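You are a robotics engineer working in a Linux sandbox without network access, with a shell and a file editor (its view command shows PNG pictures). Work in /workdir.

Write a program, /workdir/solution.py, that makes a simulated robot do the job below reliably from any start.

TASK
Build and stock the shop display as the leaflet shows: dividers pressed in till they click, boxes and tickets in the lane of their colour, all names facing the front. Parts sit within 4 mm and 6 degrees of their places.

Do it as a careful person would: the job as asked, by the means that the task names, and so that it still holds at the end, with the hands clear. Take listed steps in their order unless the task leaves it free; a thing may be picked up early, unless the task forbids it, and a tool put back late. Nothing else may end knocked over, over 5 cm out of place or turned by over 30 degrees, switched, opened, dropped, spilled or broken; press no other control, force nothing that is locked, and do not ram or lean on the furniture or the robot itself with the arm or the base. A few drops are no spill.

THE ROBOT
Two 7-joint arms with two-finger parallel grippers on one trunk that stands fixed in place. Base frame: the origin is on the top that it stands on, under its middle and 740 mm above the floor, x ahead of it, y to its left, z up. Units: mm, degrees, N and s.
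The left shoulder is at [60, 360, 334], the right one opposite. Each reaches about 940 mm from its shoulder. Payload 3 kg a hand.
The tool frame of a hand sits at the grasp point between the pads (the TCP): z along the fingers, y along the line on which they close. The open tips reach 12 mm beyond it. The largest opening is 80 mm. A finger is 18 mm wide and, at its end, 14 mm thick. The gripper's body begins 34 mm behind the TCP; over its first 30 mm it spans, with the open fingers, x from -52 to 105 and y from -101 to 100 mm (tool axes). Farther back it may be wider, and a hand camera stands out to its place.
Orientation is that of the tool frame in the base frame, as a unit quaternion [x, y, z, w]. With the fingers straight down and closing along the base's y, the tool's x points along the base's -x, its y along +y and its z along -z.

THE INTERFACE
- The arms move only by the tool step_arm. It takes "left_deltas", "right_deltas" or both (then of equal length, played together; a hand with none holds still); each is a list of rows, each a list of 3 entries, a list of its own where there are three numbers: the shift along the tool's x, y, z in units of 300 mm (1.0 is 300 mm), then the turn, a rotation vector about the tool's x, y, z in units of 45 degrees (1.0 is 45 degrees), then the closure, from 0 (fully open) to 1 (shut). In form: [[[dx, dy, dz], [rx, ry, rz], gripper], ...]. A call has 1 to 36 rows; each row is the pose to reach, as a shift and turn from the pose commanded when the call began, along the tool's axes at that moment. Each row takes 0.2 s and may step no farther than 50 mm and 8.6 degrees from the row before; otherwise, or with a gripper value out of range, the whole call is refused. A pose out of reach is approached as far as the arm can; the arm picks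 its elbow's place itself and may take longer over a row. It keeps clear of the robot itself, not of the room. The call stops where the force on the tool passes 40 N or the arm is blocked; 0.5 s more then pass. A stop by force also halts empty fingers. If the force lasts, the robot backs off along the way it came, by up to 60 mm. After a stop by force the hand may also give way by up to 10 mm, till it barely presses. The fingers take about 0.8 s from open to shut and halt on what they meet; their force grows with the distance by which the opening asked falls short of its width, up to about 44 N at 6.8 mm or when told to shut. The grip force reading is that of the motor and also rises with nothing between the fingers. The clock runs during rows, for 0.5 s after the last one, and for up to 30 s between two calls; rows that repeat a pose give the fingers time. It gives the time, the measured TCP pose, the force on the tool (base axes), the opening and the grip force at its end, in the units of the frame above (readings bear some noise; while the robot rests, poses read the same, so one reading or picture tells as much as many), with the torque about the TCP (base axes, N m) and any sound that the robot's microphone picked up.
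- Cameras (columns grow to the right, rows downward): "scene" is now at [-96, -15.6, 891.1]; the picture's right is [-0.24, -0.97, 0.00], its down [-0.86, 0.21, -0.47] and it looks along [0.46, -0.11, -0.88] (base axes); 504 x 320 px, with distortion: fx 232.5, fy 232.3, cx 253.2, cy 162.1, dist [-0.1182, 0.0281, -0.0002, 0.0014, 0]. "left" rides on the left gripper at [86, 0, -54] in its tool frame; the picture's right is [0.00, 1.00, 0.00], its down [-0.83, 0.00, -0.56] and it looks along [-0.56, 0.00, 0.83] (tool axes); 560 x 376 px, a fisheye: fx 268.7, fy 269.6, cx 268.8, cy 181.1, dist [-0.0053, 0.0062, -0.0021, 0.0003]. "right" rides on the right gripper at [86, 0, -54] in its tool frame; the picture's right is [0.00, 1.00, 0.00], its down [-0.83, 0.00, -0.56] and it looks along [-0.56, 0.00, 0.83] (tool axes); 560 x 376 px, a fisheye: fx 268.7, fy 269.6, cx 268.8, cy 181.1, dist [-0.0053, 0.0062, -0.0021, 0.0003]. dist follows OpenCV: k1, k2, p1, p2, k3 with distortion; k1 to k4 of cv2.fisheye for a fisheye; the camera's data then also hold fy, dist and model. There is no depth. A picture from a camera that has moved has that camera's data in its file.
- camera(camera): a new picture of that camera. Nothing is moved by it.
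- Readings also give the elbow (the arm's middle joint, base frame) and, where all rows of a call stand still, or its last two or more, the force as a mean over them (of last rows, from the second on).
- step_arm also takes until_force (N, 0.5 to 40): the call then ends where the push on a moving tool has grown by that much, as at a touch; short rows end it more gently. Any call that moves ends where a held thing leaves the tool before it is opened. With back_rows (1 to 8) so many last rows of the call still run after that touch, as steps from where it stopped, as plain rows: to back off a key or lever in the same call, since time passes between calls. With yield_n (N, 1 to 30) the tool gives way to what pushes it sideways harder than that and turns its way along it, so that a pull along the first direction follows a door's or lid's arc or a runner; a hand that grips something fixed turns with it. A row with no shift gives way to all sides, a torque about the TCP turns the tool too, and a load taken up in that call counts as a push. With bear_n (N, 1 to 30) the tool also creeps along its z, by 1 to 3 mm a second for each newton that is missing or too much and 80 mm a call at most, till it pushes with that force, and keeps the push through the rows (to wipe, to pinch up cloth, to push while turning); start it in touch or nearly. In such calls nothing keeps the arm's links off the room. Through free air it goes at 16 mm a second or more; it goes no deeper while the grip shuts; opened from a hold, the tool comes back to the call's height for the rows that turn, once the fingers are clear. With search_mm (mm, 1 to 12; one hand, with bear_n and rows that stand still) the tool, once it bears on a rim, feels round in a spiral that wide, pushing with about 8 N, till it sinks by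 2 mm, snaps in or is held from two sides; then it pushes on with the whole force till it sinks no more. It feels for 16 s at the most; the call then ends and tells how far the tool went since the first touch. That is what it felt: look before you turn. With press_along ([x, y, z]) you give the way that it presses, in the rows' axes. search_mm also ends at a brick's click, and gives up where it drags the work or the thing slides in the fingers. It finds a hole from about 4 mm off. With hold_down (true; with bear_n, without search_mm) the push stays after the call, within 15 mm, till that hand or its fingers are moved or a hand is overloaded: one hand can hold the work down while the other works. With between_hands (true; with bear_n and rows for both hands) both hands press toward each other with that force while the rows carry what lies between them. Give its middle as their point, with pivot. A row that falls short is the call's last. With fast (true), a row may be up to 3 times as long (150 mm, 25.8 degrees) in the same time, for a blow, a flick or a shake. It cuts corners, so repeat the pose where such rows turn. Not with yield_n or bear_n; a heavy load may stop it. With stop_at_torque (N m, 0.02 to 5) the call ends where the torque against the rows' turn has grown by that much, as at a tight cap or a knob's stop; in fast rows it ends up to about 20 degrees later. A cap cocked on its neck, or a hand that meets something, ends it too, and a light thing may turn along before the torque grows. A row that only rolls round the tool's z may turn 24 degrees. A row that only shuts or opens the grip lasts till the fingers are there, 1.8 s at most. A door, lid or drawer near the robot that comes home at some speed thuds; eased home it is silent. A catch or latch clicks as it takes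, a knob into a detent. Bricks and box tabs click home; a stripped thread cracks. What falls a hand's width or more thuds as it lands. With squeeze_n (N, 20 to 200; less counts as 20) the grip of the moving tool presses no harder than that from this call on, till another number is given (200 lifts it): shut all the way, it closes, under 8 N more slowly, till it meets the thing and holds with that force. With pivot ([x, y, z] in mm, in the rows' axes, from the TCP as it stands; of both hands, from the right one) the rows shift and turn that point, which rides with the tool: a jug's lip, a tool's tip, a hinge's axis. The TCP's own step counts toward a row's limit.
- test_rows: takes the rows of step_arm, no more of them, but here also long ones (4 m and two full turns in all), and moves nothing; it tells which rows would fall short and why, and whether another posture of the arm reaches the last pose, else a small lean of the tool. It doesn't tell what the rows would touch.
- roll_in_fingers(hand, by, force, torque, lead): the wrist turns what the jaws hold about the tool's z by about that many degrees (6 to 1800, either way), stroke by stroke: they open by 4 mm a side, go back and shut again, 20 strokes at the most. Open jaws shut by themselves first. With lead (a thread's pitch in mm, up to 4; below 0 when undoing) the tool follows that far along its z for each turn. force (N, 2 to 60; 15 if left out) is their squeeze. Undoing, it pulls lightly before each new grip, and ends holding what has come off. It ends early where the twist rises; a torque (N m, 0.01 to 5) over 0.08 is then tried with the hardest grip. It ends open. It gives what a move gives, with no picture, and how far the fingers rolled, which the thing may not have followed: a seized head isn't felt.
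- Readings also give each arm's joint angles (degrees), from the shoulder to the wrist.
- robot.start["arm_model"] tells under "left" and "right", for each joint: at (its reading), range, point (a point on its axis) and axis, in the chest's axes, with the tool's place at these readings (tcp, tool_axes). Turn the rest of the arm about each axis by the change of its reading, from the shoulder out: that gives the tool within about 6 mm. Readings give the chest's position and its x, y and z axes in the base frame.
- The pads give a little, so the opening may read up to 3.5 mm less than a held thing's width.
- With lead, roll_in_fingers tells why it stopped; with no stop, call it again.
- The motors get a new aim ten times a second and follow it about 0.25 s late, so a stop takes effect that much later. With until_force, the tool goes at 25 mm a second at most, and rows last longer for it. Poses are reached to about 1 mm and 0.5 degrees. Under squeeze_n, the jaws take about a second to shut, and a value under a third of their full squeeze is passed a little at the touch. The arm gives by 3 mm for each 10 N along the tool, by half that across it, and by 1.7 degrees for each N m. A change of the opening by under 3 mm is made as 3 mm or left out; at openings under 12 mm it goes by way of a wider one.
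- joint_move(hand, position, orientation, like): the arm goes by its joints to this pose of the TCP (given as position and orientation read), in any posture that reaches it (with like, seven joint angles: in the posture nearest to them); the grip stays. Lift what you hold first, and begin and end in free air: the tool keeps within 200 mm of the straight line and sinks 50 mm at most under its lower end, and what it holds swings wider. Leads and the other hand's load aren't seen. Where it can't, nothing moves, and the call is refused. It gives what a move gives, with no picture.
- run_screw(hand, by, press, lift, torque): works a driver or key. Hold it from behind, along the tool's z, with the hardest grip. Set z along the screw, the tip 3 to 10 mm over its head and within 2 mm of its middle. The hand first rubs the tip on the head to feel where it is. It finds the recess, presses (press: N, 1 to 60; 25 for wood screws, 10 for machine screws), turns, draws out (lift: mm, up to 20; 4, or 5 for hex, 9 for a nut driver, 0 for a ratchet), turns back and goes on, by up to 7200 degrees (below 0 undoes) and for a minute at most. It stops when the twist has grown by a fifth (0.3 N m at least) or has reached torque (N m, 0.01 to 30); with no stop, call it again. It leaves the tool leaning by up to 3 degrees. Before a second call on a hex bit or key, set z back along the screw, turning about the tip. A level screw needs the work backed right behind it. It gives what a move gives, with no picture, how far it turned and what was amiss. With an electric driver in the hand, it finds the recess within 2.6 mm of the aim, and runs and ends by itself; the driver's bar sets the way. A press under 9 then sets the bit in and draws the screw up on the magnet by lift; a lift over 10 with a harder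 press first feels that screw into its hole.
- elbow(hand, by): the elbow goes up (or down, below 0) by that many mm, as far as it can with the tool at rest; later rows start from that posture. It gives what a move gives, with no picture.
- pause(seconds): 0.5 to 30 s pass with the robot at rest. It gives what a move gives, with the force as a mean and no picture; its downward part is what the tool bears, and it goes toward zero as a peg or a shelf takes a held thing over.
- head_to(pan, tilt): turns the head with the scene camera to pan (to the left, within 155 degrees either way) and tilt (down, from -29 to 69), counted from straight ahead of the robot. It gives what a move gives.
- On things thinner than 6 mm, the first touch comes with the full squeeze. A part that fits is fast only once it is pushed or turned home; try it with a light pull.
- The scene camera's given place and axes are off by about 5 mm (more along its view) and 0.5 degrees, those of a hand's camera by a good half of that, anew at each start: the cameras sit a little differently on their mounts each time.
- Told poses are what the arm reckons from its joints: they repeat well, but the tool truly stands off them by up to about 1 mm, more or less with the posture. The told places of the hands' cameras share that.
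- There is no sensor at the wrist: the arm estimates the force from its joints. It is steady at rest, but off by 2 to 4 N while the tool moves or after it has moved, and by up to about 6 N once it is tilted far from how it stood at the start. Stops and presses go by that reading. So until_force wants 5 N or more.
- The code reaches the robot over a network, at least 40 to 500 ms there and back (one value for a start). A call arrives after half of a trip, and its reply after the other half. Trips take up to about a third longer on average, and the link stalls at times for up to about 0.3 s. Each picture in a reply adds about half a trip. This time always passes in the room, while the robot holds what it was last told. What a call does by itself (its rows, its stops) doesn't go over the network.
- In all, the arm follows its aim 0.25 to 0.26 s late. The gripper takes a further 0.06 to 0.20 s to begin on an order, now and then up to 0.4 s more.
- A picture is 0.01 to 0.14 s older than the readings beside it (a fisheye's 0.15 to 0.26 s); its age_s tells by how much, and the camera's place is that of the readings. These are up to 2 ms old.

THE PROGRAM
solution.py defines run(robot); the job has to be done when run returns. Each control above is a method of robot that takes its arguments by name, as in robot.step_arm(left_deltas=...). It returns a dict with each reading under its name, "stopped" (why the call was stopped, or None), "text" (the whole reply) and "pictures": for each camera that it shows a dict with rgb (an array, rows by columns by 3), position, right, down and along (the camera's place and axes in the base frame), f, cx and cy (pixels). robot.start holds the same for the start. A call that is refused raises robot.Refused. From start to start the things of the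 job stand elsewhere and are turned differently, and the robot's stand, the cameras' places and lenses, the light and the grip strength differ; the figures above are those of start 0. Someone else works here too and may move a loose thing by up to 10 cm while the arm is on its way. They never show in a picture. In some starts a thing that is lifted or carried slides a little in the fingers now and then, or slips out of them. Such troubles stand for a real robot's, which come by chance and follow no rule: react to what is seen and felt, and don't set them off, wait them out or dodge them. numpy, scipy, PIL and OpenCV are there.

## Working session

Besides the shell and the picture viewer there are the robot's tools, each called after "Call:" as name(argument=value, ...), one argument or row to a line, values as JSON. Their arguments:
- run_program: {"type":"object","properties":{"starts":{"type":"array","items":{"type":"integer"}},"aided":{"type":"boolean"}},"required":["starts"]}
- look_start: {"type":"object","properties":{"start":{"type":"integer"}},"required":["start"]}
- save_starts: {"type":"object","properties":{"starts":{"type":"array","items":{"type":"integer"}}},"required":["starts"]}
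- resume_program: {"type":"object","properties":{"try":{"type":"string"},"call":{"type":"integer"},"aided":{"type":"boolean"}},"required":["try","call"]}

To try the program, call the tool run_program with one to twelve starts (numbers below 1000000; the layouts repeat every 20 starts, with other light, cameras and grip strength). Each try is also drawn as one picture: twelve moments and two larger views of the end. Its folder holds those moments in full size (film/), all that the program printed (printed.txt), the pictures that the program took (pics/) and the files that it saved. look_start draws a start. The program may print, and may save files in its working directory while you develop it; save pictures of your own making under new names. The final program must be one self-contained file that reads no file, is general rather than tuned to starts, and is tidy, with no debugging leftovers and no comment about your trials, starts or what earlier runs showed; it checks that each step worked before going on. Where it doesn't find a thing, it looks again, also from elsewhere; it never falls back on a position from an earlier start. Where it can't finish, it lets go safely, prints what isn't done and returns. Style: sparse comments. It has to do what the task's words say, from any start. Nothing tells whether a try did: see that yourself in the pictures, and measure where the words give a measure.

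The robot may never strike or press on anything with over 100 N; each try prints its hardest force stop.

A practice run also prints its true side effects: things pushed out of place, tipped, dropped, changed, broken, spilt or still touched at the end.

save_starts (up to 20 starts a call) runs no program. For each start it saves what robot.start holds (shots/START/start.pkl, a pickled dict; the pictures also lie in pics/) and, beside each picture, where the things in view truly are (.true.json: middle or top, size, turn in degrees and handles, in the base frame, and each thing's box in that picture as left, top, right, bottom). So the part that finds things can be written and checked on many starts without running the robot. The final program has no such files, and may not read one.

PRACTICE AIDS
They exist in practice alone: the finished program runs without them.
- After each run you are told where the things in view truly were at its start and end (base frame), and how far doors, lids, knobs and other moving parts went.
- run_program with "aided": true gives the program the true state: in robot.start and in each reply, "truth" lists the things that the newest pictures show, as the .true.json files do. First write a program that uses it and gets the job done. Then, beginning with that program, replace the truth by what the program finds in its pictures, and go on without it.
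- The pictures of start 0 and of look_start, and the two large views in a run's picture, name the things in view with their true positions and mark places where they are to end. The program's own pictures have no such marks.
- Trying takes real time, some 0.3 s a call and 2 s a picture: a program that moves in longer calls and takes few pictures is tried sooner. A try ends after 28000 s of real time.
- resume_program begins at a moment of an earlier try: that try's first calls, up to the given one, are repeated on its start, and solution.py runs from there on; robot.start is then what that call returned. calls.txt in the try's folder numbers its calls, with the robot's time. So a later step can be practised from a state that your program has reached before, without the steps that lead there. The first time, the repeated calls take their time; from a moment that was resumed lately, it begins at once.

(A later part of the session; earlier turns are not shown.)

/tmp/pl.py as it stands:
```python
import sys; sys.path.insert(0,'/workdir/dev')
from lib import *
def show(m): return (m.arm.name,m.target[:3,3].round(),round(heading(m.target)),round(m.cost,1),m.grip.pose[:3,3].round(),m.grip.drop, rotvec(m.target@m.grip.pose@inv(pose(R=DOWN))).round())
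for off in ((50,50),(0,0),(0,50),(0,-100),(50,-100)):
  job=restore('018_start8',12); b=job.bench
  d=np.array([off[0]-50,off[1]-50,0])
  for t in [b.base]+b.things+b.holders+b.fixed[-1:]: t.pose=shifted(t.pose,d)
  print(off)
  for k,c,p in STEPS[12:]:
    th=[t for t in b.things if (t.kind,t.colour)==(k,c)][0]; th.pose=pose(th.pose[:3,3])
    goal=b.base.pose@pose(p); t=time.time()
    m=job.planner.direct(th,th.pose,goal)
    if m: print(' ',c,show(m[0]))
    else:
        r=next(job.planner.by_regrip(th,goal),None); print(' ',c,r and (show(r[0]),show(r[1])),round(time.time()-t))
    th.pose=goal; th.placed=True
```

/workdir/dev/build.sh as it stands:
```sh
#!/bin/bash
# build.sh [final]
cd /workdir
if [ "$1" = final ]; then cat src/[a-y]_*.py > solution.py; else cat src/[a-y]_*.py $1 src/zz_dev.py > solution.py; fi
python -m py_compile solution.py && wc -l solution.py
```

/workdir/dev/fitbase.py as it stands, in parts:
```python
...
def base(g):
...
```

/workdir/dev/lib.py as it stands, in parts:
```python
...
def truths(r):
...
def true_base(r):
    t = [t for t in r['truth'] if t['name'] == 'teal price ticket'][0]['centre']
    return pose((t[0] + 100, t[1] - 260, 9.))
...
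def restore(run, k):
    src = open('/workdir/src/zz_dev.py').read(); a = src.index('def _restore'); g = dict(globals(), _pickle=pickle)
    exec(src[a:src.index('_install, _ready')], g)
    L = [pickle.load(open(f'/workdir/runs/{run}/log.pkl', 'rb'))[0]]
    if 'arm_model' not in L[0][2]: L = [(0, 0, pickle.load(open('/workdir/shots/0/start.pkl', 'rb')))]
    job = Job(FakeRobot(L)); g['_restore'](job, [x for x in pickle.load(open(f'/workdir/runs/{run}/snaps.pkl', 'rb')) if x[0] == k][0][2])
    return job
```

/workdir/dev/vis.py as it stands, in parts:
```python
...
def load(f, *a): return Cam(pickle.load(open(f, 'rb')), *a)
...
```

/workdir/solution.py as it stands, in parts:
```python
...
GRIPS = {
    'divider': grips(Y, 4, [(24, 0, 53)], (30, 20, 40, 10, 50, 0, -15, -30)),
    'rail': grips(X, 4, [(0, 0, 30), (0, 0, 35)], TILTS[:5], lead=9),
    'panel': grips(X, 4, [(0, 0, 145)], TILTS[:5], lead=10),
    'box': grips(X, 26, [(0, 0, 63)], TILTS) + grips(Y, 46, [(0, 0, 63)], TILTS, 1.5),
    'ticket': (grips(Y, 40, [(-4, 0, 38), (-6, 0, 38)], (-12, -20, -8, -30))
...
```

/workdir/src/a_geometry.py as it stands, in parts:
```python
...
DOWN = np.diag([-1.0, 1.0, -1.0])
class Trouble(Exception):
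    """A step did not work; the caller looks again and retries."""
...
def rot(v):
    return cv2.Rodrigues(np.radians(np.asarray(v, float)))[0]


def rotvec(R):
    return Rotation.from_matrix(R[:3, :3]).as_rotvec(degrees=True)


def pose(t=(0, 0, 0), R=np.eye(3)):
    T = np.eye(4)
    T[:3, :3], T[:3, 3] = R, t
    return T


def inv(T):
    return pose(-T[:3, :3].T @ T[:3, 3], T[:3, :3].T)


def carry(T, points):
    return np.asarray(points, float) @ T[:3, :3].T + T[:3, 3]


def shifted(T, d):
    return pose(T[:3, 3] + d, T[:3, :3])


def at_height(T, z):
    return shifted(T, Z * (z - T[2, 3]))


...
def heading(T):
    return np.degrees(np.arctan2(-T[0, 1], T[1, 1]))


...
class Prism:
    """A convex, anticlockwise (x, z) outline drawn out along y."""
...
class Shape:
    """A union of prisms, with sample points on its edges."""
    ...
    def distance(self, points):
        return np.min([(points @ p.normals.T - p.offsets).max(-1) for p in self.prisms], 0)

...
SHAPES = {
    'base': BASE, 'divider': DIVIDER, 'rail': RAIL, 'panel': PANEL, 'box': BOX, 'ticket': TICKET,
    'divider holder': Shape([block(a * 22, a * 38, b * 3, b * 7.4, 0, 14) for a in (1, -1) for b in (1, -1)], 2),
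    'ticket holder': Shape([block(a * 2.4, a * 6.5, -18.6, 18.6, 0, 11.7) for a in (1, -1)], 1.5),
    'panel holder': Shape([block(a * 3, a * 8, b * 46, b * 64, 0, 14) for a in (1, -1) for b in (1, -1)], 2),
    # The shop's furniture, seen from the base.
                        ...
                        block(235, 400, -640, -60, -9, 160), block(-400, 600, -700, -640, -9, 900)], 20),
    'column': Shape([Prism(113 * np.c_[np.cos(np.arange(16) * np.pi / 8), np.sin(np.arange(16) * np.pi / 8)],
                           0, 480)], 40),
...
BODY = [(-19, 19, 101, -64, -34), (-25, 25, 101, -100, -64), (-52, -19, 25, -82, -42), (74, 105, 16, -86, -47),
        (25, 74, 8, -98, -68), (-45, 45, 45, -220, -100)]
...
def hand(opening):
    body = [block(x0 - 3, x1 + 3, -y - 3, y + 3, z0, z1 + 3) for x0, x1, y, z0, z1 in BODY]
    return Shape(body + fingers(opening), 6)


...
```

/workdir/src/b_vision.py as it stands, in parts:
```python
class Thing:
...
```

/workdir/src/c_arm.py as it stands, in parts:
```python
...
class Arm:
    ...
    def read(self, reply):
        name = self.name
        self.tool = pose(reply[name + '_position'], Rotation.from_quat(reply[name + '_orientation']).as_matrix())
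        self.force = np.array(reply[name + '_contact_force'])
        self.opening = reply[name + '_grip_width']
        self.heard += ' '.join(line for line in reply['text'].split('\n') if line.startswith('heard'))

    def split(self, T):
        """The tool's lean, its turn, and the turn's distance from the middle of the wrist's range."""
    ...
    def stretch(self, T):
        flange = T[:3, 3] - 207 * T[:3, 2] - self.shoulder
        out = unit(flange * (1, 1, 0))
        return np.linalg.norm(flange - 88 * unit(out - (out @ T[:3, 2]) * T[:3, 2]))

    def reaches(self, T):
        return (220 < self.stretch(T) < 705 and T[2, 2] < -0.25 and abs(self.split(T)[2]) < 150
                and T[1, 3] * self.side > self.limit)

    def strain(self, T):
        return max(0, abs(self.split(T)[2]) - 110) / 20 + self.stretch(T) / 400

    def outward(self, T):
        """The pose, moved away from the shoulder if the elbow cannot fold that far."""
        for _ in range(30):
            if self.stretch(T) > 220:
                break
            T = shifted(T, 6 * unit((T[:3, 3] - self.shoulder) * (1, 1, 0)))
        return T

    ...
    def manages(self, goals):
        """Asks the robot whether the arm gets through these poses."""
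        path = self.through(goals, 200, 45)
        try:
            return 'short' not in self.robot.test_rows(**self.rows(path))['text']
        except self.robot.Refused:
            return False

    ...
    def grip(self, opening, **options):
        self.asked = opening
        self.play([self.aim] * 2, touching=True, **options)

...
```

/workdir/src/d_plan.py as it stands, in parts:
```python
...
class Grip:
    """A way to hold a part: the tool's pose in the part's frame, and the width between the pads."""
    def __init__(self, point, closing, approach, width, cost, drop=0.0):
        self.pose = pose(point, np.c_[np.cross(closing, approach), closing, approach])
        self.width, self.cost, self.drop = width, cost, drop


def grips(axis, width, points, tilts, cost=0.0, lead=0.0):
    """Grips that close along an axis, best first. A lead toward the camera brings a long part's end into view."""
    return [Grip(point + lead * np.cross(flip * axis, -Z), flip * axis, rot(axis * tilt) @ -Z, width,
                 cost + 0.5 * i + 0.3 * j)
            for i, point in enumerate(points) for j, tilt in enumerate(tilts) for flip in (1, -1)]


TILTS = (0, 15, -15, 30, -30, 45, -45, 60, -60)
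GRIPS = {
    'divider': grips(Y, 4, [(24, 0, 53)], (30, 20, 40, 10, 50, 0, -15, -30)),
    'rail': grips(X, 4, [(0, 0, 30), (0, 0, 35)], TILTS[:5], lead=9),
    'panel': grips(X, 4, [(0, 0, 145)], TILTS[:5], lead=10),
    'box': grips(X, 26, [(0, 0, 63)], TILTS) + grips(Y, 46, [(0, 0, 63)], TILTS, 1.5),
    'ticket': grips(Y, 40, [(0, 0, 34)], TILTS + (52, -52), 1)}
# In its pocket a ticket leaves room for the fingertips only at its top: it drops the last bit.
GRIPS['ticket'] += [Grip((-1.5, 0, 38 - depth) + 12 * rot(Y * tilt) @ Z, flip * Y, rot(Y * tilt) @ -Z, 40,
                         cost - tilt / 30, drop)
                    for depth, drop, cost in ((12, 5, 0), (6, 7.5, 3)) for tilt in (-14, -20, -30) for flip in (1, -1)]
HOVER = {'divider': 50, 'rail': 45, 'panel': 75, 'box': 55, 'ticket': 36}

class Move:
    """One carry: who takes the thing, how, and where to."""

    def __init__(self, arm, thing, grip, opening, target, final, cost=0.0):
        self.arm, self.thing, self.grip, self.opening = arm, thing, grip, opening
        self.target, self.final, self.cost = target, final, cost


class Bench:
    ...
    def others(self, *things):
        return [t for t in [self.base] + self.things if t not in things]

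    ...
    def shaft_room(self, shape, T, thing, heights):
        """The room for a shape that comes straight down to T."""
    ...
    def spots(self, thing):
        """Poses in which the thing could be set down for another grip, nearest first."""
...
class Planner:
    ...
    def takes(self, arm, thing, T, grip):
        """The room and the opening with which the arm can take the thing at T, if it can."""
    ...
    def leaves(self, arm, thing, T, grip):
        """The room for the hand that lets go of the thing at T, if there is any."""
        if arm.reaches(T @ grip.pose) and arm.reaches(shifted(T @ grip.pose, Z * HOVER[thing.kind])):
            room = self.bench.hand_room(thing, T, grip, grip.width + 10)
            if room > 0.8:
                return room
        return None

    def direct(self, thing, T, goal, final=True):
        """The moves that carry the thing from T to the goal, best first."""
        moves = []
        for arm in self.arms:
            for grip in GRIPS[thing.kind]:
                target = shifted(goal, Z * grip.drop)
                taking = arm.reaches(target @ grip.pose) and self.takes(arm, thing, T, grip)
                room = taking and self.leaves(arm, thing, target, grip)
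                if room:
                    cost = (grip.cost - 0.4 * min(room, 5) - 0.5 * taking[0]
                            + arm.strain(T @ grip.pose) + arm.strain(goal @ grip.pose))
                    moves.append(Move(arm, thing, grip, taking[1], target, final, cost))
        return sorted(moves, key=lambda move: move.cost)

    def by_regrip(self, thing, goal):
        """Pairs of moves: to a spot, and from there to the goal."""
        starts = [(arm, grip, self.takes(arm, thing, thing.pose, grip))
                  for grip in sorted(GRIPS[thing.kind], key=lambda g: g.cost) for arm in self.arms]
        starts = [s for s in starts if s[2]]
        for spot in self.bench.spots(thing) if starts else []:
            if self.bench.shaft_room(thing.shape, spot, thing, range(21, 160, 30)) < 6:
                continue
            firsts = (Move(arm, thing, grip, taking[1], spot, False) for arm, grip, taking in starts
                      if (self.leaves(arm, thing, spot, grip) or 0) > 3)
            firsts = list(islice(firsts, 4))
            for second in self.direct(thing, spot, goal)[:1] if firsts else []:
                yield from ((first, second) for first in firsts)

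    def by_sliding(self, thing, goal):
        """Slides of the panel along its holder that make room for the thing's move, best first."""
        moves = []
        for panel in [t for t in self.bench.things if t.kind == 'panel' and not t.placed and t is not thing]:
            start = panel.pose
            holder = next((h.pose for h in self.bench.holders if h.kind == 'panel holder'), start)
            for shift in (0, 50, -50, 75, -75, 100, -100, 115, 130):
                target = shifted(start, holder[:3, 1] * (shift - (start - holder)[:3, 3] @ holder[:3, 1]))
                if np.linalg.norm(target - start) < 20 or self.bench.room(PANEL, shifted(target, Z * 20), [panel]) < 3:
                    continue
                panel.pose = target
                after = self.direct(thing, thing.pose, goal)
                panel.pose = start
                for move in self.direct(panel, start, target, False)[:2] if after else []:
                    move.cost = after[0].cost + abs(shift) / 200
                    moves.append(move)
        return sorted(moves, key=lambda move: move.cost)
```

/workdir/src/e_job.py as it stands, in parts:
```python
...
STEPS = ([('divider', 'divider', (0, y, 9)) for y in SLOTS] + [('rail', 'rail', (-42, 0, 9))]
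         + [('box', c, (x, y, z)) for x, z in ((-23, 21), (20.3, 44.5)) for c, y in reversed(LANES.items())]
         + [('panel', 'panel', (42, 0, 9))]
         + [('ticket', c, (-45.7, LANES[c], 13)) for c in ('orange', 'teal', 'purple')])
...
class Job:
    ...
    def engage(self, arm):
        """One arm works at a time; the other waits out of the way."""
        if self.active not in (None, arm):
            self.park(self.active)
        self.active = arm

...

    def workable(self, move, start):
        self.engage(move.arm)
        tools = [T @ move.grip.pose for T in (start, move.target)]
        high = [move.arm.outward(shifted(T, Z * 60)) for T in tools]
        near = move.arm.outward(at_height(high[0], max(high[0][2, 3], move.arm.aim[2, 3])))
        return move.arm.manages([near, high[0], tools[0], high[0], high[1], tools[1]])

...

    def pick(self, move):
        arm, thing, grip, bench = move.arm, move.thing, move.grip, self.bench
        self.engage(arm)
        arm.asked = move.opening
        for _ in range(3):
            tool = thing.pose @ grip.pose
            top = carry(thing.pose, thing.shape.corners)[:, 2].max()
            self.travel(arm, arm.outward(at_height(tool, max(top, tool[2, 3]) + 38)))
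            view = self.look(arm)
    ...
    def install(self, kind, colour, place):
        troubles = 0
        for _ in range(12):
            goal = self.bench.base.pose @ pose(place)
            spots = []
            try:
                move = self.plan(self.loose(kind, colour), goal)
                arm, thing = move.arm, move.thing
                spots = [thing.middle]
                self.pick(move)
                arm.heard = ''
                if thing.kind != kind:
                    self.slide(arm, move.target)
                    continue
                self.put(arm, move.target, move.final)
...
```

```bash
cd /workdir && python - <<'P'
s=open('src/a_geometry.py').read()
s=s.replace("Prism(113 *","Prism(106 *")
open('src/a_geometry.py','w').write(s)
s=open('src/d_plan.py').read()
a=s.index("GRIPS['ticket'] +="); b=s.index("HOVER =")
s=s[:a]+'''GRIPS['ticket'] += [Grip((-1.5, 0, 32) + 12 * rot(Y * tilt) @ Z, flip * Y, rot(Y * tilt) @ -Z, 40,
                         2 - flip - tilt / 30, 7.5) for tilt in (-14, -20, -30) for flip in (1, -1)]
'''+s[b:]
open('src/d_plan.py','w').write(s)
P
sed -i 's/for off in (.*):/for off in ((50,50),(0,0),(0,50),(0,-100),(50,-100),(0,-50),(50,0),(50,-50)):/; s/round(m.cost,1),m.grip.pose\[:3,3\].round(),//' /tmp/pl.py; python /tmp/pl.py | sed 's/array//g'
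```

```text
(50, 50)
  orange ('right', ([308.,  10.,  29.]), 0, 7.5, ([ -0., -14.,  -0.]))
  teal (('right', ([253., 272.,   9.]), 180, 0.0, ([  0.,   0., 180.])), ('left', ([308.,  64.,  29.]), 0, 7.5, ([ -0., -30.,  -0.]))) 1
  purple (('right', ([253., 272.,   9.]), 180, 0.0, ([-0.,  0., -0.])), ('right', ([308., -44.,  29.]), 0, 7.5, ([ -0., -14.,  -0.]))) 1
(0, 0)
  orange ('right', ([258., -40.,  29.]), 0, 7.5, ([ -0., -14.,  -0.]))
  teal (('right', ([203., 222.,   9.]), 180, 0.0, ([  0.,   0., 180.])), ('right', ([258.,  14.,  29.]), 0, 7.5, ([ -0., -14.,  -0.]))) 1
  purple (('right', ([203., 143.,   9.]), 180, 0.0, ([ -0., -15.,  -0.])), ('left', ([258., -94.,  29.]), 0, 7.5, ([ -0., -20.,  -0.]))) 2
(0, 50)
  orange ('right', ([258.,  10.,  29.]), 0, 7.5, ([ -0., -14.,  -0.]))
  teal (('right', ([203., 193.,   9.]), 0, 0.0, ([ 24.,   0., 178.])), ('right', ([258.,  64.,  29.]), 0, 7.5, ([ -0., -14.,  -0.]))) 1
  purple None 1
(0, -100)
  orange ('left', ([ 258., -140.,   29.]), 0, 7.5, ([ -0., -14.,  -0.]))
  teal ('right', ([258., -86.,  29.]), 0, 7.5, ([ -0., -14.,  -0.]))
  purple (('right', ([204., 201.,   9.]), 180, 0.0, ([  0.,   0., 180.])), ('left', ([ 258., -194.,   29.]), 0, 7.5, ([ -0., -30.,  -0.]))) 1
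(50, -100)
  orange ('left', ([ 308., -140.,   29.]), 0, 7.5, ([ -0., -14.,  -0.]))
  teal ('right', ([308., -86.,  29.]), 0, 7.5, ([ -0., -14.,  -0.]))
  purple (('right', ([254., 201.,   9.]), 180, 0.0, ([  0.,   0., 180.])), ('left', ([ 308., -194.,   29.]), 0, 7.5, ([ -0., -20.,  -0.]))) 1
(0, -50)
  orange ('right', ([258., -90.,  29.]), 0, 7.5, ([ -0., -14.,  -0.]))
  teal ('right', ([258., -36.,  29.]), 0, 7.5, ([ -0., -14.,  -0.]))
  purple (('right', ([203., 172.,   9.]), 180, 0.0, ([-0.,  0., -0.])), ('left', ([ 258., -144.,   29.]), 0, 7.5, ([ -0., -30.,  -0.]))) 1
(50, 0)
  orange ('right', ([308., -40.,  29.]), 0, 7.5, ([ -0., -14.,  -0.]))
  teal ('right', ([308.,  14.,  29.]), 0, 7.5, ([ -0., -14.,  -0.]))
  purple (('right', ([253., 222.,   9.]), 0, 0.0, ([  0.,   0., 180.])), ('right', ([308., -94.,  29.]), 0, 7.5, ([ -0., -14.,  -0.]))) 1
(50, -50)
  orange ('left', ([308., -90.,  29.]), 0, 7.5, ([ -0., -14.,  -0.]))
  teal ('right', ([308., -36.,  29.]), 0, 7.5, ([ -0., -14.,  -0.]))
  purple (('right', ([254., 251.,   9.]), 180, 0.0, ([  0.,   0., 180.])), ('left', ([ 308., -144.,   29.]), 0, 7.5, ([ -0., -30.,  -0.]))) 1
```

```bash
cd /workdir && cat > /tmp/pl2.py <<'E'
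import sys; sys.path.insert(0,'/workdir/dev')
from lib import *
job=restore('018_start8',12); b=job.bench
for t in [b.base]+b.things+b.holders+b.fixed[-1:]: t.pose=shifted(t.pose,(-50,0,0))
def who(shape,T,thing):
    out=[]
    for t in b.fixed+b.holders+b.others(thing):
        if t is thing: continue
        d=min(t.shape.distance(carry(inv(t.pose)@T,shape.at)).min(),shape.distance(carry(inv(T)@t.pose,t.shape.at)).min())
        if d<4: out.append((str(t),round(float(d),1)))
    return out
for k,c,p in STEPS[12:14]:
    th=[t for t in b.things if (t.kind,t.colour)==(k,c)][0]; th.pose=b.base.pose@pose(p); th.placed=True
k,c,p=STEPS[14]; th=[t for t in b.things if (t.kind,t.colour)==(k,c)][0]; th.pose=pose(th.pose[:3,3]); print(th.pose[:3,3])
a=job.left
for g in GRIPS['ticket'][:-6]:
    T=th.pose@g.pose
    if T[0,2]<-0.4: print(rotvec(T@inv(pose(R=DOWN))).round(),round(a.stretch(T)),round(a.split(T)[2]),who(hand(50),T,th),job.planner.takes(a,th,th.pose,g),[job.planner.leaves(a,th,s,g) for s in b.spots(th)])
print([(s[:3,3].round(),round(heading(s))) for s in b.spots(th)])
E
python /tmp/pl2.py; grep -n "tilt\|45" dev/*.py | grep -i "reach\|test" | head
```

```text
[203.99 351.11   8.96]
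[ 0. 30.  0.] 184 47 [('column', -32.8)] None [None, None, None, None, np.float64(1.9742402146009823), None]
[ 47.   0. 174.] 184 -133 [] None [None, None, None, None, np.float64(1.9742402146009823), None]
[ 0. 45.  0.] 243 47 [('column', -7.0)] None [None, None, np.float64(6.400000000000013), None, np.float64(1.9742402146009823), None]
[ 69.   0. 166.] 243 -133 [] None [None, None, None, None, None, None]
[ 0. 60.  0.] 301 47 [] (np.float64(6.832482571120412), 60) [np.float64(6.741141030939854), None, np.float64(6.741141030939854), None, None, None]
[ 90.   0. 156.] 301 -133 [] None [None, None, None, None, None, None]
[ 0. 52.  0.] 270 47 [] (np.float64(6.173643191812502), 60) [np.float64(6.400000000000013), None, np.float64(6.400000000000013), None, None, None]
[ 79.   0. 162.] 270 -133 [] None [None, None, None, None, None, None]
[(array([204., 351.,   9.]), 0), (array([204., 351.,   9.]), 180), (array([203., 272.,   9.]), 0), (array([203., 272.,   9.]), 180), (array([203., 193.,   9.]), 0), (array([203., 193.,   9.]), 180)]
```

```bash
cd /workdir && python - <<'P'
s=open('src/d_plan.py').read()
s=s.replace('''    def __init__(self, arm, thing, grip, opening, target, final, cost=0.0):
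        self.arm, self.thing, self.grip, self.opening = arm, thing, grip, opening
        self.target, self.final, self.cost = target, final, cost''','''    def __init__(self, arm, thing, grip, opening, start, target, final, cost=0.0):
        self.arm, self.thing, self.grip, self.opening = arm, thing, grip, opening
        self.start, self.target, self.final, self.cost = start, target, final, cost''')
s=s.replace("Move(arm, thing, grip, taking[1], target, final, cost)","Move(arm, thing, grip, taking[1], T, target, final, cost)")
a=s.index("    def by_regrip("); b=s.index("    def by_sliding(")
s=s[:a]+'''    def chains(self, thing, T, goal, stops):
        """Series of moves from T to the goal that set the thing down so many times for a new grip."""
        if not stops:
            yield from ([move] for move in self.direct(thing, T, goal)[:6])
            return
        starts = [(arm, grip, self.takes(arm, thing, T, grip)) for grip in GRIPS[thing.kind] for arm in self.arms]
        starts = sorted((s for s in starts if s[2]), key=lambda s: s[1].cost + s[0].strain(T @ s[1].pose))
        spots = (spot for spot in self.bench.spots(thing)
                 if starts and self.bench.shaft_room(thing.shape, spot, thing, range(21, 160, 30)) > 6)
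        for spot in islice(spots, 60):
            firsts = (Move(arm, thing, grip, taking[1], T, spot, False) for arm, grip, taking in starts
                      if (self.leaves(arm, thing, spot, grip) or 0) > 3)
            firsts = list(islice(firsts, 3))
            for rest in islice(self.chains(thing, spot, goal, stops - 1), 2 if firsts else 0):
                yield from ([first] + rest for first in firsts)

'''+s[b:]
s=s.replace("        return sorted(moves, key=lambda move: move.cost)\n","        return sorted(moves, key=lambda move: move.cost)\n")
open('src/d_plan.py','w').write(s)
s=open('src/e_job.py').read()
a=s.index("    def workable("); b=s.index("    def pick(")
s=s[:a]+'''    def workable(self, move):
        self.engage(move.arm)
        tools = [T @ move.grip.pose for T in (move.start, move.target)]
        high = [move.arm.outward(shifted(T, Z * 60)) for T in tools]
        near = move.arm.outward(at_height(high[0], max(high[0][2, 3], move.arm.aim[2, 3])))
        return move.arm.manages([near, high[0], tools[0], high[0], high[1], tools[1]])

    def plans(self, things, goal):
        """Ways to bring one of the things to the goal, the simplest first."""
        for thing in things:
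            yield from self.planner.chains(thing, thing.pose, goal, 0)
        for thing in things:
            yield from ([move] for move in self.planner.by_sliding(thing, goal))
        for stops in (1, 2) if things[0].kind == 'ticket' else (1,):
            for thing in things:
                yield from islice(self.planner.chains(thing, thing.pose, goal, stops), 40)

    def next_move(self, things, goal):
        verdicts = {}
        things = sorted(things, key=lambda t: (not t.upright, np.linalg.norm(t.middle - goal[:3, 3])))
        for plan in self.plans(things, goal):
            for move in reversed(plan):
                if move not in verdicts:
                    verdicts[move] = self.workable(move)
                if not verdicts[move]:
                    break
            else:
                return plan[0]
        raise Trouble('no hand can get at it')

'''+s[b:]
s=s.replace("self.plan(self.loose","self.next_move(self.loose")
open('src/e_job.py','w').write(s)
P
sed -i 's/r=next(job.planner.by_regrip(th,goal),None); print(. .,c,r and (show(r\[0\]),show(r\[1\]))/r=next(job.plans([th],goal),None); print(" ",c,r and [show(x) for x in r]/' /tmp/pl.py; python /tmp/pl.py | sed 's/array//g' | sed -n 9,12p; dev/build.sh
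```

```text
(0, 50)
  orange ('right', ([258.,  10.,  29.]), 0, 7.5, ([ -0., -14.,  -0.]))
  teal [('right', ([203., 193.,   9.]), 0, 0.0, ([ 24.,   0., 178.])), ('right', ([258.,  64.,  29.]), 0, 7.5, ([ -0., -14.,  -0.]))] 1
  purple [('right', ([203., 272.,   9.]), 0, 0.0, ([ 47.,   0., 174.])), ('right', ([203., 193.,   9.]), 0, 0.0, ([ 24.,   0., 178.])), ('right', ([258., -44.,  29.]), 0, 7.5, ([ -0., -14.,  -0.]))] 3
1389 solution.py
```

Call:
run_program(
  starts=[1,0,6],
  aided=true,
)

```text
start 1: the program ran to its end; ended at 213 s after 121 calls; force stops 0; side effects: none; picture: runs/019_start1/film.png
truly, at the start (base frame, mm): front rail middle [324.0, -368.0, 26.0], turned 103.0 degrees; back panel middle [410.0, -260.0, 85.0], turned -90.0 degrees; teal floss box middle [288.0, 350.0, 45.0], turned -84.0 degrees; teal floss box middle [388.0, 180.0, 45.0], turned -100.0 degrees; teal price ticket middle [203.0, 270.0, 28.0], turned -90.0 degrees; orange plaster box middle [288.0, 265.0, 45.0], turned -20.0 degrees; orange plaster box middle [388.0, 350.0, 45.0], turned -90.0 degrees; orange price ticket middle [203.0, 190.0, 28.0], turned -90.0 degrees; purple cotton bud box middle [288.0, 180.0, 45.0], turned -98.0 degrees; purple cotton bud box middle [388.0, 265.0, 45.0], turned -76.0 degrees; purple price ticket middle [203.0, 350.0, 28.0], turned -90.0 degrees; lane divider middle [233.0, -175.0, 42.0], turned -90.0 degrees; lane divider middle [233.0, -231.0, 42.0], turned -90.0 degrees; lane divider middle [233.0, -287.0, 42.0], turned -90.0 degrees; lane divider middle [233.0, -343.0, 42.0], turned -90.0 degrees; display leaflet middle [570.0, 303.0, 133.0], turned -91.0 degrees
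truly, at the end (base frame, mm): front rail middle [324.0, -368.0, 26.0], turned 103.0 degrees; back panel middle [410.0, -260.0, 85.0], turned -90.0 degrees; teal floss box middle [288.0, 350.0, 45.0], turned -84.0 degrees; teal floss box middle [388.0, 180.0, 45.0], turned -100.0 degrees; teal price ticket middle [203.0, 270.0, 28.0], turned -90.0 degrees; orange plaster box middle [288.0, 265.0, 45.0], turned -20.0 degrees; orange plaster box middle [388.0, 350.0, 45.0], turned -90.0 degrees; orange price ticket middle [203.0, 190.0, 28.0], turned -90.0 degrees; purple cotton bud box middle [288.0, 180.0, 45.0], turned -98.0 degrees; purple cotton bud box middle [388.0, 265.0, 45.0], turned -76.0 degrees; purple price ticket middle [203.0, 350.0, 28.0], turned -90.0 degrees; lane divider middle [303.0, 91.0, 51.0], turned -90.0 degrees; lane divider middle [303.0, 37.0, 51.0], turned -90.0 degrees; lane divider middle [303.0, -17.0, 51.0], turned -90.0 degrees; lane divider middle [303.0, -71.0, 51.0], turned -90.0 degrees; display base middle [303.0, 10.0, 34.0], turned -90.0 degrees
no hand can get at it; trying again
no hand can get at it; trying again
Stopped: no hand can get at it.
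Not done: rail, purple box, orange box, teal box, purple box, orange box, teal box, panel, orange ticket, teal ticket, purple ticket

start 0: the program ran to its end; ended at 208 s after 107 calls; force stops 0; side effects: none; picture: runs/019_start0/film.png
truly, at the start (base frame, mm): front rail middle [374.0, -271.0, 26.0], turned 94.0 degrees; back panel middle [410.0, -310.0, 85.0], turned -90.0 degrees; teal floss box middle [288.0, 300.0, 45.0], turned -84.0 degrees; teal floss box middle [388.0, 130.0, 45.0], turned -100.0 degrees; teal price ticket middle [203.0, 220.0, 28.0], turned -90.0 degrees; orange plaster box middle [288.0, 215.0, 45.0], turned -20.0 degrees; orange plaster box middle [388.0, 300.0, 45.0], turned -90.0 degrees; orange price ticket middle [203.0, 140.0, 28.0], turned -90.0 degrees; purple cotton bud box middle [288.0, 130.0, 45.0], turned -98.0 degrees; purple cotton bud box middle [388.0, 215.0, 45.0], turned -76.0 degrees; purple price ticket middle [203.0, 300.0, 28.0], turned -90.0 degrees; lane divider middle [233.0, -225.0, 42.0], turned -90.0 degrees; lane divider middle [233.0, -281.0, 42.0], turned -90.0 degrees; lane divider middle [233.0, -337.0, 42.0], turned -90.0 degrees; lane divider middle [233.0, -393.0, 42.0], turned -90.0 degrees; display leaflet middle [564.0, 281.0, 133.0], turned -89.0 degrees
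truly, at the end (base frame, mm): front rail middle [374.0, -271.0, 26.0], turned 94.0 degrees; back panel middle [410.0, -310.0, 85.0], turned -90.0 degrees; teal floss box middle [288.0, 300.0, 45.0], turned -84.0 degrees; teal floss box middle [388.0, 130.0, 45.0], turned -100.0 degrees; teal price ticket middle [203.0, 220.0, 28.0], turned -90.0 degrees; orange plaster box middle [288.0, 215.0, 45.0], turned -20.0 degrees; orange plaster box middle [388.0, 300.0, 45.0], turned -90.0 degrees; orange price ticket middle [203.0, 140.0, 28.0], turned -90.0 degrees; purple cotton bud box middle [288.0, 130.0, 45.0], turned -98.0 degrees; purple cotton bud box middle [388.0, 215.0, 45.0], turned -76.0 degrees; purple price ticket middle [203.0, 300.0, 28.0], turned -90.0 degrees; lane divider middle [303.0, 41.0, 51.0], turned -90.0 degrees; lane divider middle [303.0, -13.0, 51.0], turned -90.0 degrees; lane divider middle [303.0, -67.0, 51.0], turned -90.0 degrees; lane divider middle [303.0, -121.0, 51.0], turned -90.0 degrees; display base middle [303.0, -40.0, 34.0], turned -90.0 degrees
no hand can get at it; trying again
no hand can get at it; trying again
Stopped: no hand can get at it.
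Not done: rail, purple box, orange box, teal box, purple box, orange box, teal box, panel, orange ticket, teal ticket, purple ticket

start 6: the program ran to its end; ended at 213 s after 122 calls; force stops 0; side effects: none; picture: runs/019_start6/film.png
truly, at the start (base frame, mm): front rail middle [390.0, -360.0, 26.0], turned -90.0 degrees; back panel middle [460.0, -360.0, 85.0], turned -90.0 degrees; teal floss box middle [338.0, 250.0, 45.0], turned -84.0 degrees; teal floss box middle [438.0, 80.0, 45.0], turned -100.0 degrees; teal price ticket middle [253.0, 170.0, 28.0], turned -90.0 degrees; orange plaster box middle [348.0, 154.0, 45.0], turned -66.0 degrees; orange plaster box middle [457.0, 241.0, 45.0], turned -95.0 degrees; orange price ticket middle [253.0, 90.0, 28.0], turned -90.0 degrees; purple cotton bud box middle [338.0, 80.0, 45.0], turned -98.0 degrees; purple cotton bud box middle [438.0, 165.0, 45.0], turned -76.0 degrees; purple price ticket middle [253.0, 250.0, 28.0], turned -90.0 degrees; lane divider middle [283.0, -275.0, 42.0], turned -90.0 degrees; lane divider middle [283.0, -331.0, 42.0], turned -90.0 degrees; lane divider middle [283.0, -387.0, 42.0], turned -90.0 degrees; lane divider middle [283.0, -443.0, 42.0], turned -90.0 degrees; display leaflet middle [608.0, 233.0, 133.0], turned -90.0 degrees
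truly, at the end (base frame, mm): front rail middle [390.0, -360.0, 26.0], turned -90.0 degrees; back panel middle [460.0, -360.0, 85.0], turned -90.0 degrees; teal floss box middle [338.0, 250.0, 45.0], turned -84.0 degrees; teal floss box middle [438.0, 80.0, 45.0], turned -100.0 degrees; teal price ticket middle [253.0, 170.0, 28.0], turned -90.0 degrees; orange plaster box middle [348.0, 154.0, 45.0], turned -66.0 degrees; orange plaster box middle [457.0, 241.0, 45.0], turned -95.0 degrees; orange price ticket middle [253.0, 90.0, 28.0], turned -90.0 degrees; purple cotton bud box middle [338.0, 80.0, 45.0], turned -98.0 degrees; purple cotton bud box middle [438.0, 165.0, 45.0], turned -76.0 degrees; purple price ticket middle [253.0, 250.0, 28.0], turned -90.0 degrees; lane divider middle [353.0, -9.0, 51.0], turned -90.0 degrees; lane divider middle [353.0, -63.0, 51.0], turned -90.0 degrees; lane divider middle [353.0, -117.0, 51.0], turned -90.0 degrees; lane divider middle [353.0, -171.0, 51.0], turned -90.0 degrees; display base middle [353.0, -90.0, 34.0], turned -90.0 degrees
no hand can get at it; trying again
no hand can get at it; trying again
Stopped: no hand can get at it.
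Not done: rail, purple box, orange box, teal box, purple box, orange box, teal box, panel, orange ticket, teal ticket, purple ticket
```

```bash
cd /workdir; for r in 019_start1 019_start0 019_start6; do sed -n '/STEP 4/,$p' runs/$r/notes.txt | cut -c1-170 | head -4; grep "stock" runs/$r/notes.txt | tail -1 | grep -o "('\(rail\|panel\)[^)]*)[^)]*)"; done
cat > /tmp/pl2.py <<'E'
import sys; sys.path.insert(0,'/workdir/dev')
from lib import *
for r in ('019_start1','019_start0','019_start6'):
  job=restore(r,4); b=job.bench
  def who(shape,T,thing):
    out=[]
    for t in b.fixed+b.holders+b.others(thing):
        if t is thing: continue
        d=min(t.shape.distance(carry(inv(t.pose)@T,shape.at)).min(),shape.distance(carry(inv(T)@t.pose,t.shape.at)).min())
        if d<4: out.append((str(t),round(float(d),1)))
    return out
  th=[t for t in b.things if t.kind=='rail'][0]; goal=b.base.pose@pose((-42,0,9)); a=job.right
  for g in GRIPS['rail'][:6]+GRIPS['rail'][10:12]:
    T=th.pose@g.pose; G=goal@g.pose
    print(rotvec(T@inv(pose(R=DOWN))).round(),int(a.reaches(T)),round(a.stretch(T)),round(a.split(T)[2]),int(a.reaches(G)),round(a.split(G)[2]),who(hand(14),T,th),who(hand(14),G,th))
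E
python /tmp/pl2.py
```

```text
[118] STEP 4 ('rail', 'rail')
[118] TROUBLE no hand can get at it
[119] TROUBLE no hand can get at it
[120] TROUBLE no hand can get at it
('panel', array([ 411., -259.,   86.]), 0, 0.85, 0.5)
('rail', array([ 325., -368.,   25.]), -167, 0.81, 0.96)
[104] STEP 4 ('rail', 'rail')
[104] TROUBLE no hand can get at it
[105] TROUBLE no hand can get at it
[106] TROUBLE no hand can get at it
('panel', array([ 411., -310.,   86.]), 0, 0.87, 0.59)
('rail', array([ 375., -271.,   26.]), -176, 0.78, 0.38)
[119] STEP 4 ('rail', 'rail')
[119] TROUBLE no hand can get at it
[120] TROUBLE no hand can get at it
[121] TROUBLE no hand can get at it
('panel', array([ 461., -361.,   84.]), 0, 0.71, 0.48)
('rail', array([ 390., -361.,   26.]), 0, 0.84, 0.6)
[  0.   1. 103.] 0 199 62 0 163 [('panel', -18.0)] [('base', 3.0), ('divider', -5.0)]
[ -0.   0. -77.] 0 195 -122 1 -16 [('panel', -17.8)] [('base', 3.0), ('divider', -5.0)]
[-13.  11. 103.] 0 194 50 0 167 [('panel', -15.4)] [('base', 1.8), ('divider', 1.6), ('divider', 2.3)]
[-11. -12. -76.] 0 193 -134 1 -11 [('panel', -2.0)] [('base', 1.8), ('divider', -8.7)]
[ 14. -10. 103.] 0 217 72 0 160 [('panel', -5.3)] [('base', 1.8), ('divider', -8.7)]
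[ 10.  13. -76.] 0 210 -111 1 -19 [('panel', -17.2)] [('base', 1.8), ('divider', 2.3), ('divider', 1.6)]
[  0.   1. 103.] 0 197 62 0 163 [('panel', -18.5)] [('divider', -0.0)]
[ -0.   0. -77.] 0 193 -122 1 -16 [('panel', -17.9)] [('divider', -0.0)]
[-1. -1. 94.] 1 247 35 0 167 [('panel', -16.3)] [('base', 3.0), ('divider', -5.0)]
[  1.  -1. -86.] 1 250 -149 1 -12 [('panel', -15.1)] [('base', 3.0), ('divider', -5.0)]
[-13.  10.  93.] 1 260 25 0 172 [('panel', -14.3)] [('base', 1.8), ('divider', 2.3), ('divider', 1.6)]
[-10. -13. -86.] 0 266 -158 1 -7 [('panel', -13.3)] [('base', 1.8), ('divider', -8.7)]
[ 11. -13.  94.] 1 245 44 0 163 [('panel', -18.4)] [('base', 1.8), ('divider', -8.7)]
[ 12.  11. -85.] 1 246 -139 1 -16 [('panel', -17.3)] [('base', 1.8), ('divider', 1.6), ('divider', 2.3)]
[-1. -1. 94.] 1 245 35 0 167 [('panel', -16.3)] [('divider', 0.0)]
[  1.  -1. -86.] 1 248 -149 1 -12 [('panel', -15.1)] [('divider', 0.0)]
[  0.  -0. -90.] 1 260 -136 0 177 [('panel', -2.0)] [('base', 3.0), ('divider', -5.0)]
[-0. -0. 90.] 1 260 47 1 -1 [('panel', -2.0)] [('base', 3.0), ('divider', -5.0)]
[ 12.  12. -89.] 1 265 -127 0 -177 [('panel', -1.8)] [('base', 1.8), ('divider', 2.3), ('divider', 1.6)]
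[ 12. -12.  89.] 1 267 56 1 5 [('panel', -1.7)] [('base', 1.8), ('divider', -8.7)]
[-12. -12. -89.] 1 267 -146 0 172 [('panel', -1.8)] [('base', 1.8), ('divider', -8.7)]
[-12.  12.  89.] 1 265 37 1 -6 [('panel', -1.7)] [('base', 1.8), ('divider', 1.6), ('divider', 2.3)]
[  0.  -0. -90.] 1 259 -136 0 177 [('panel', -1.7)] [('divider', 0.0)]
[-0. -0. 90.] 1 259 47 1 -1 [('panel', -1.7)] [('divider', 0.0)]
```

```bash
cd /workdir && python - <<'P'
s=open('src/d_plan.py').read()
s=s.replace("grips(X, 4, [(0, 0, 30), (0, 0, 35)], TILTS[:5], lead=9),","""(grips(X, 4, [(0, 0, 36.5)], TILTS[:5], lead=9) + grips(X, 4, [(0, 0, 33)], TILTS[:7], 2)
             + grips(X, 4, [(0, 54, 33), (0, -54, 33)], TILTS[:7], 6)),""")
s=s.replace("HOVER = {","""GRIPS = {kind: [g for g in some if body_room(SHAPES[kind], g) > 0] for kind, some in GRIPS.items()}
HOVER = {""")
s=s.replace("TILTS = (0,",'''def body_room(shape, grip):
    body = Shape(hand(0).prisms[:len(BODY)])
    return body.distance(carry(inv(grip.pose), shape.at)).min()


TILTS = (0,''')
s=s.replace("def by_sliding(self, thing, goal):","def by_sliding(self, thing, goal, stops):")
s=s.replace("after = self.direct(thing, thing.pose, goal)","after = next(self.chains(thing, thing.pose, goal, stops), None)")
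s=s.replace("move.cost = after[0].cost + abs(shift) / 200","move.cost = sum(m.cost for m in after) + abs(shift) / 200")
s=s.replace("(Move(arm, thing, grip, taking[1], T, spot, False) for arm, grip, taking in starts\n","(Move(arm, thing, grip, taking[1], T, spot, False, grip.cost - 0.5 * taking[0])\n                      for arm, grip, taking in starts")
s=s.replace("in starts                      if","in starts if")
open('src/d_plan.py','w').write(s)
s=open('src/e_job.py').read()
a=s.index("        for thing in things:\n            yield from self.planner.chains(thing, thing.pose, goal, 0)"); b=s.index("    def next_move(")
s=s[:a]+'''        for stops in range(3 if things[0].kind == 'ticket' else 2):
            for thing in things:
                yield from islice(self.planner.chains(thing, thing.pose, goal, stops), 40)
            if not stops or things[0].kind == 'rail':
                yield from ([move] for move in self.planner.by_sliding(things[0], goal, stops))

'''+s[b:]
s=s.replace("if not stops or things[0].kind == 'rail':","if things[0].kind in ('rail', 'divider'):")
open('src/e_job.py','w').write(s)
P
cat > dev/plansim.py <<'E'
import sys,json; sys.path.insert(0,'/workdir/dev')
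from lib import *
def show(m):
    T=m.start@m.grip.pose; a=m.arm
    ap=m.grip.pose[:3,2]; tilt=np.degrees(np.arcsin(np.clip(m.grip.pose[2,0],-1,1)))
    s=f"{a.name[0]}{tilt:+.0f}"
    if m.thing.kind=='box' and m.grip.width>30: s+='Y'
    if m.thing.kind=='rail': s+=f"y{m.grip.pose[1,3]:.0f}o{a.split(T)[2]:.0f}"
    if m.thing.kind=='panel' and not m.final: s=f"slide{(m.target-m.start)[1,3]:+.0f}"
    if m.thing.kind=='ticket' and m.final and m.grip.pose[0,0]>0: s+='far'
    return s
for st in map(int,sys.argv[1:]):
  tr={}
  S=pickle.load(open(f'/workdir/shots/{st}/start.pkl','rb'))
  for c in ('scene','left','right'):
    for t in json.load(open(f'/workdir/shots/{st}/pics/000_{c}.true.json'))['things']: tr[t['name'],tuple(t['centre'])]=t
  r={'truth':list(tr.values())}
  job=restore('019_start6',0); b=job.bench; B=true_base(r); d=B[:3,3]-b.base.pose[:3,3]
  for t in [b.base]+b.holders+b.fixed[-1:]: t.pose=shifted(t.pose,d)
  job.right.home=shifted(job.right.home,d*(0,1,0))
  pan=[t for t in b.things if t.kind=='panel'][0]; pan.pose=shifted(pan.pose,d)
  b.things=[Thing(k,T,c) for k,c,S,T,t in truths(r) if k!='panel']+[pan]
  if len(b.things)<15: print('few',len(b.things))
  line=f'{st}:'; t0=time.time()
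  for k,c,p in STEPS:
    goal=b.base.pose@pose(p); line+=' '+k[0]+':'
    for _ in range(5):
        th=sorted([t for t in b.things if (t.kind,t.colour)==(k,c) and not t.placed],key=lambda t:np.linalg.norm(t.middle-goal[:3,3]))
        pl=next(job.plans(th,goal),None) if th else None
        if not pl:
            line+='NONE'
            if th: th[0].pose=goal; th[0].placed=True
            break
        m=pl[0]; line+=show(m)+('' if m.final else '>'); m.thing.pose=goal if m.final else m.target
        if m.final: m.thing.placed=True; break
  print(line,round(time.time()-t0),flush=True)
E
(python dev/plansim.py 0 1 3 4 5 6 7 8 9 10 > /tmp/p1.txt &  python dev/plansim.py 11 12 13 14 15 16 17 18 19 > /tmp/p2.txt; wait); cat /tmp/p1.txt /tmp/p2.txt
```

```text
0: d:r+20 d:r+30 d:r+30 d:r+30 r:slide-100>r+0y-9o-149 b:l+0 b:l+15 b:l+0 b:l+0 b:l+0 b:r+0 p:r+0 t:r-14 t:r+0>r-14 t:r-30>l-20 7
1: d:r+20 d:r+30 d:r+30 d:r+30 r:r+30y54o-93>l+0y54o24 b:l+15 b:r+0 b:l+0 b:l+0 b:l+0 b:r+0 p:r+0 t:r-14 t:r-15>r-14 t:NONE 6
3: d:r+30 d:r+30 d:r+30 d:r+30 r:l+0y54o17>l+0y54o117 b:r+0 b:r+0 b:l+0 b:l+0Y b:l+0 b:r+0 p:r+0 t:r-14 t:r-14 t:r+0>l-14 7
4: d:r+20 d:r+20 d:r+20 d:r+20 r:slide+100>r+0y-54o32 b:l+0 b:l+15 b:l+0 b:l+0 b:l+0 b:r+0 p:r+0 t:r-14 t:r+0>r-14 t:r+0>r-14 8
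5: d:r+20 d:r+30 d:r+30 d:r+30 r:slide-100>r+0y54o25 b:l+0 b:l+15 b:l+0 b:l+0 b:l+0 b:r+0 p:r+0 t:r-14 t:r+0>r-14 t:r-30>l-20 8
6: d:r+20 d:r+20 d:r+20 d:r+20 r:slide+130>r+0y-9o47 b:r+0 b:l+0 b:l+0 b:l+0Y b:l+0 b:r+0 p:r+0 t:l-14 t:r-14 t:r+0>l-30 7
7: d:r+30 d:r+30 d:r+30 d:r+20 r:slide+130>r+30y-54o45>r+15y-9o-114 b:l+0 b:r+0 b:r+0 b:r+0Y b:l+0 b:r+0 p:r+0 t:l-14 t:r-14 t:r+0>l-30 19
8: d:r+20 d:r+20 d:r+20 d:r+20 r:slide+130>r+0y-9o30 b:l+0 b:l+15 b:r+0 b:l+0Y b:l+0 b:l+0>l+0 p:r+0 t:r-14 t:r+0>r-14 t:r+0>r-14 11
9: d:r+20 d:r+20 d:r+20 d:r+20 r:slide+130>r+0y-9o30 b:l+0 b:l+15 b:l+0 b:l+0Y b:l+0 b:r+0 p:r+0 t:r-14 t:r+0>r-14 t:r+0>r-14 9
10: d:r+20 d:r+30 d:r+30 d:r+30 r:slide+130>r+0y-9o27 b:r+0 b:r+0 b:l+0 b:l+0Y b:l+15Y>r+0 b:r+0 p:r+0 t:r-14 t:r-15>r-14 t:NONE 8
11: d:r+20 d:r+20 d:r+20 d:r+20 r:r+30y-54o-54>r+15y-9o-26 b:r+0 b:r+0 b:r+0 b:r+0 b:l+0 b:l+0 p:r+0 t:l-14 t:r-14 t:r+0>l-20 8
12: d:r+20 d:r+20 d:r+20 d:r+20 r:slide+130>r+0y-9o30 b:l+0 b:l+15 b:l+0 b:l+0Y b:l+0 b:r+0 p:r+0 t:r-14 t:r+0>r-14 t:r+0>r-14 9
13: d:r+20 d:r+20 d:r+20 d:r+20 r:slide+130>r+0y-9o47 b:r+0 b:l+0 b:l+0 b:l+0>l+0Y b:l+0 b:r+0 p:r+0 t:l-14 t:r-14 t:r+0>l-30 9
14: d:r+20 d:r+20 d:r+20 d:r+20 r:slide+130>r+0y-9o47 b:r+0 b:l+0 b:l+0 b:r+0Y b:l+0 b:r+0 p:r+0 t:l-14 t:r-14 t:r+0>l-30 7
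15: d:r+20 d:r+20 d:r+20 d:r+20 r:slide+130>r+0y-9o55 b:r+0 b:r+0 b:l+0 b:l+0>r+0Y b:l+0 b:l+0Y>r+0 p:r+0 t:l-14 t:r-14 t:r+0>l-20 10
16: d:r+20 d:r+20 d:r+20 d:r+20 r:slide+130>r+0y-9o29 b:l+0 b:l+0 b:l+0 b:l+0Y b:l+0 b:r+0 p:r+0 t:r-14 t:r-14 t:r+0>r-14 7
17: d:r+20 d:r+20 d:r+20 d:r+20 r:slide+115>r+0y-9o32 b:l+0 b:l+15 b:l+0 b:l+0Y b:l+0 b:r+0 p:r+0 t:r-14 t:r+0>r-14 t:r+0>r-14 9
18: d:r+20 d:r+30 d:r+30 d:r+30 r:slide+100>r+0y54o-140 b:l+0 b:l+15 b:l+0 b:l+0 b:r+0 b:r+0 p:r+0 t:r-14 t:r+0>r-14 t:r-30>l-20 7
19: d:r+30 d:r+30 d:r+30 d:r+30 r:slide+130>r-30y-9o67>r+0y-9o52 b:r+0 b:r+0 b:l-15 b:l+0Y b:l+0 b:l+0>r+0 p:r+0 t:r-14 t:r-14 t:r+0>l-14 20
```

```bash
cd /workdir && python - <<'P'
s=open('src/d_plan.py').read()
s=s.replace("            for grip in GRIPS[thing.kind]:\n                target","            for grip in (g for g in GRIPS[thing.kind] if g.cost < ROUGH):\n                target")
s=s.replace("TILTS = (0,","# A grip that costs this much only serves to move a part to where it can be taken better.\nROUGH = 6\nTILTS = (0,")
s=s.replace("[(0, 54, 33), (0, -54, 33)], TILTS[:7], 6)","[(0, 54, 33), (0, -54, 33)], TILTS[:7], ROUGH)")
s=s.replace("TILTS + (52, -52), 1)}","TILTS + (52, -52), ROUGH)}")
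s=s.replace("2 - flip - tilt / 30, 7.5)","1 - flip - tilt / 30, 7.5)")
open('src/d_plan.py','w').write(s)
P
cat > /tmp/pl2.py <<'E'
import sys; sys.argv=['x','1']; exec(open('/workdir/dev/plansim.py').read())
th=th[0]; th.placed=False; th.pose=pose((203,350,9))
print([(h.kind,h.pose[:3,3]) for h in b.holders if 'ticket' in h.kind])
for s in b.spots(th): print(s[:3,3],round(heading(s)),b.shaft_room(th.shape,s,th,range(21,160,30)),[ (a.name[0],round(np.degrees(np.arcsin(g.pose[2,0])))) for a in job.arms for g in GRIPS['ticket'] if job.planner.takes(a,th,th.pose,g) and (job.planner.leaves(a,th,s,g) or 0)>3], bool(next(job.planner.chains(th,s,goal,1),None)))
E
python /tmp/pl2.py
```

```text
1: d:r+20 d:r+30 d:r+30 d:r+30 r:r+15y54o-100>r+15y-9o2 b:l+15 b:r+0 b:l+0 b:l+0 b:l+0 b:r+0 p:r+0 t:r-14 t:r-15>r-14 t:NONE 5
[('ticket holder', array([201.81, 192.52,   9.39])), ('ticket holder', array([202.8 , 350.65,   9.39]))]
[202.8  350.65   9.39] 0 9.299966848432566 [('l', 60), ('l', 52), ('r', -30)] False
[202.8  350.65   9.39] 180 9.299966848432566 [] True
[201.81 192.52   9.39] 0 9.299966848432566 [] True
[201.81 192.52   9.39] 180 9.299966848432566 [] True
```

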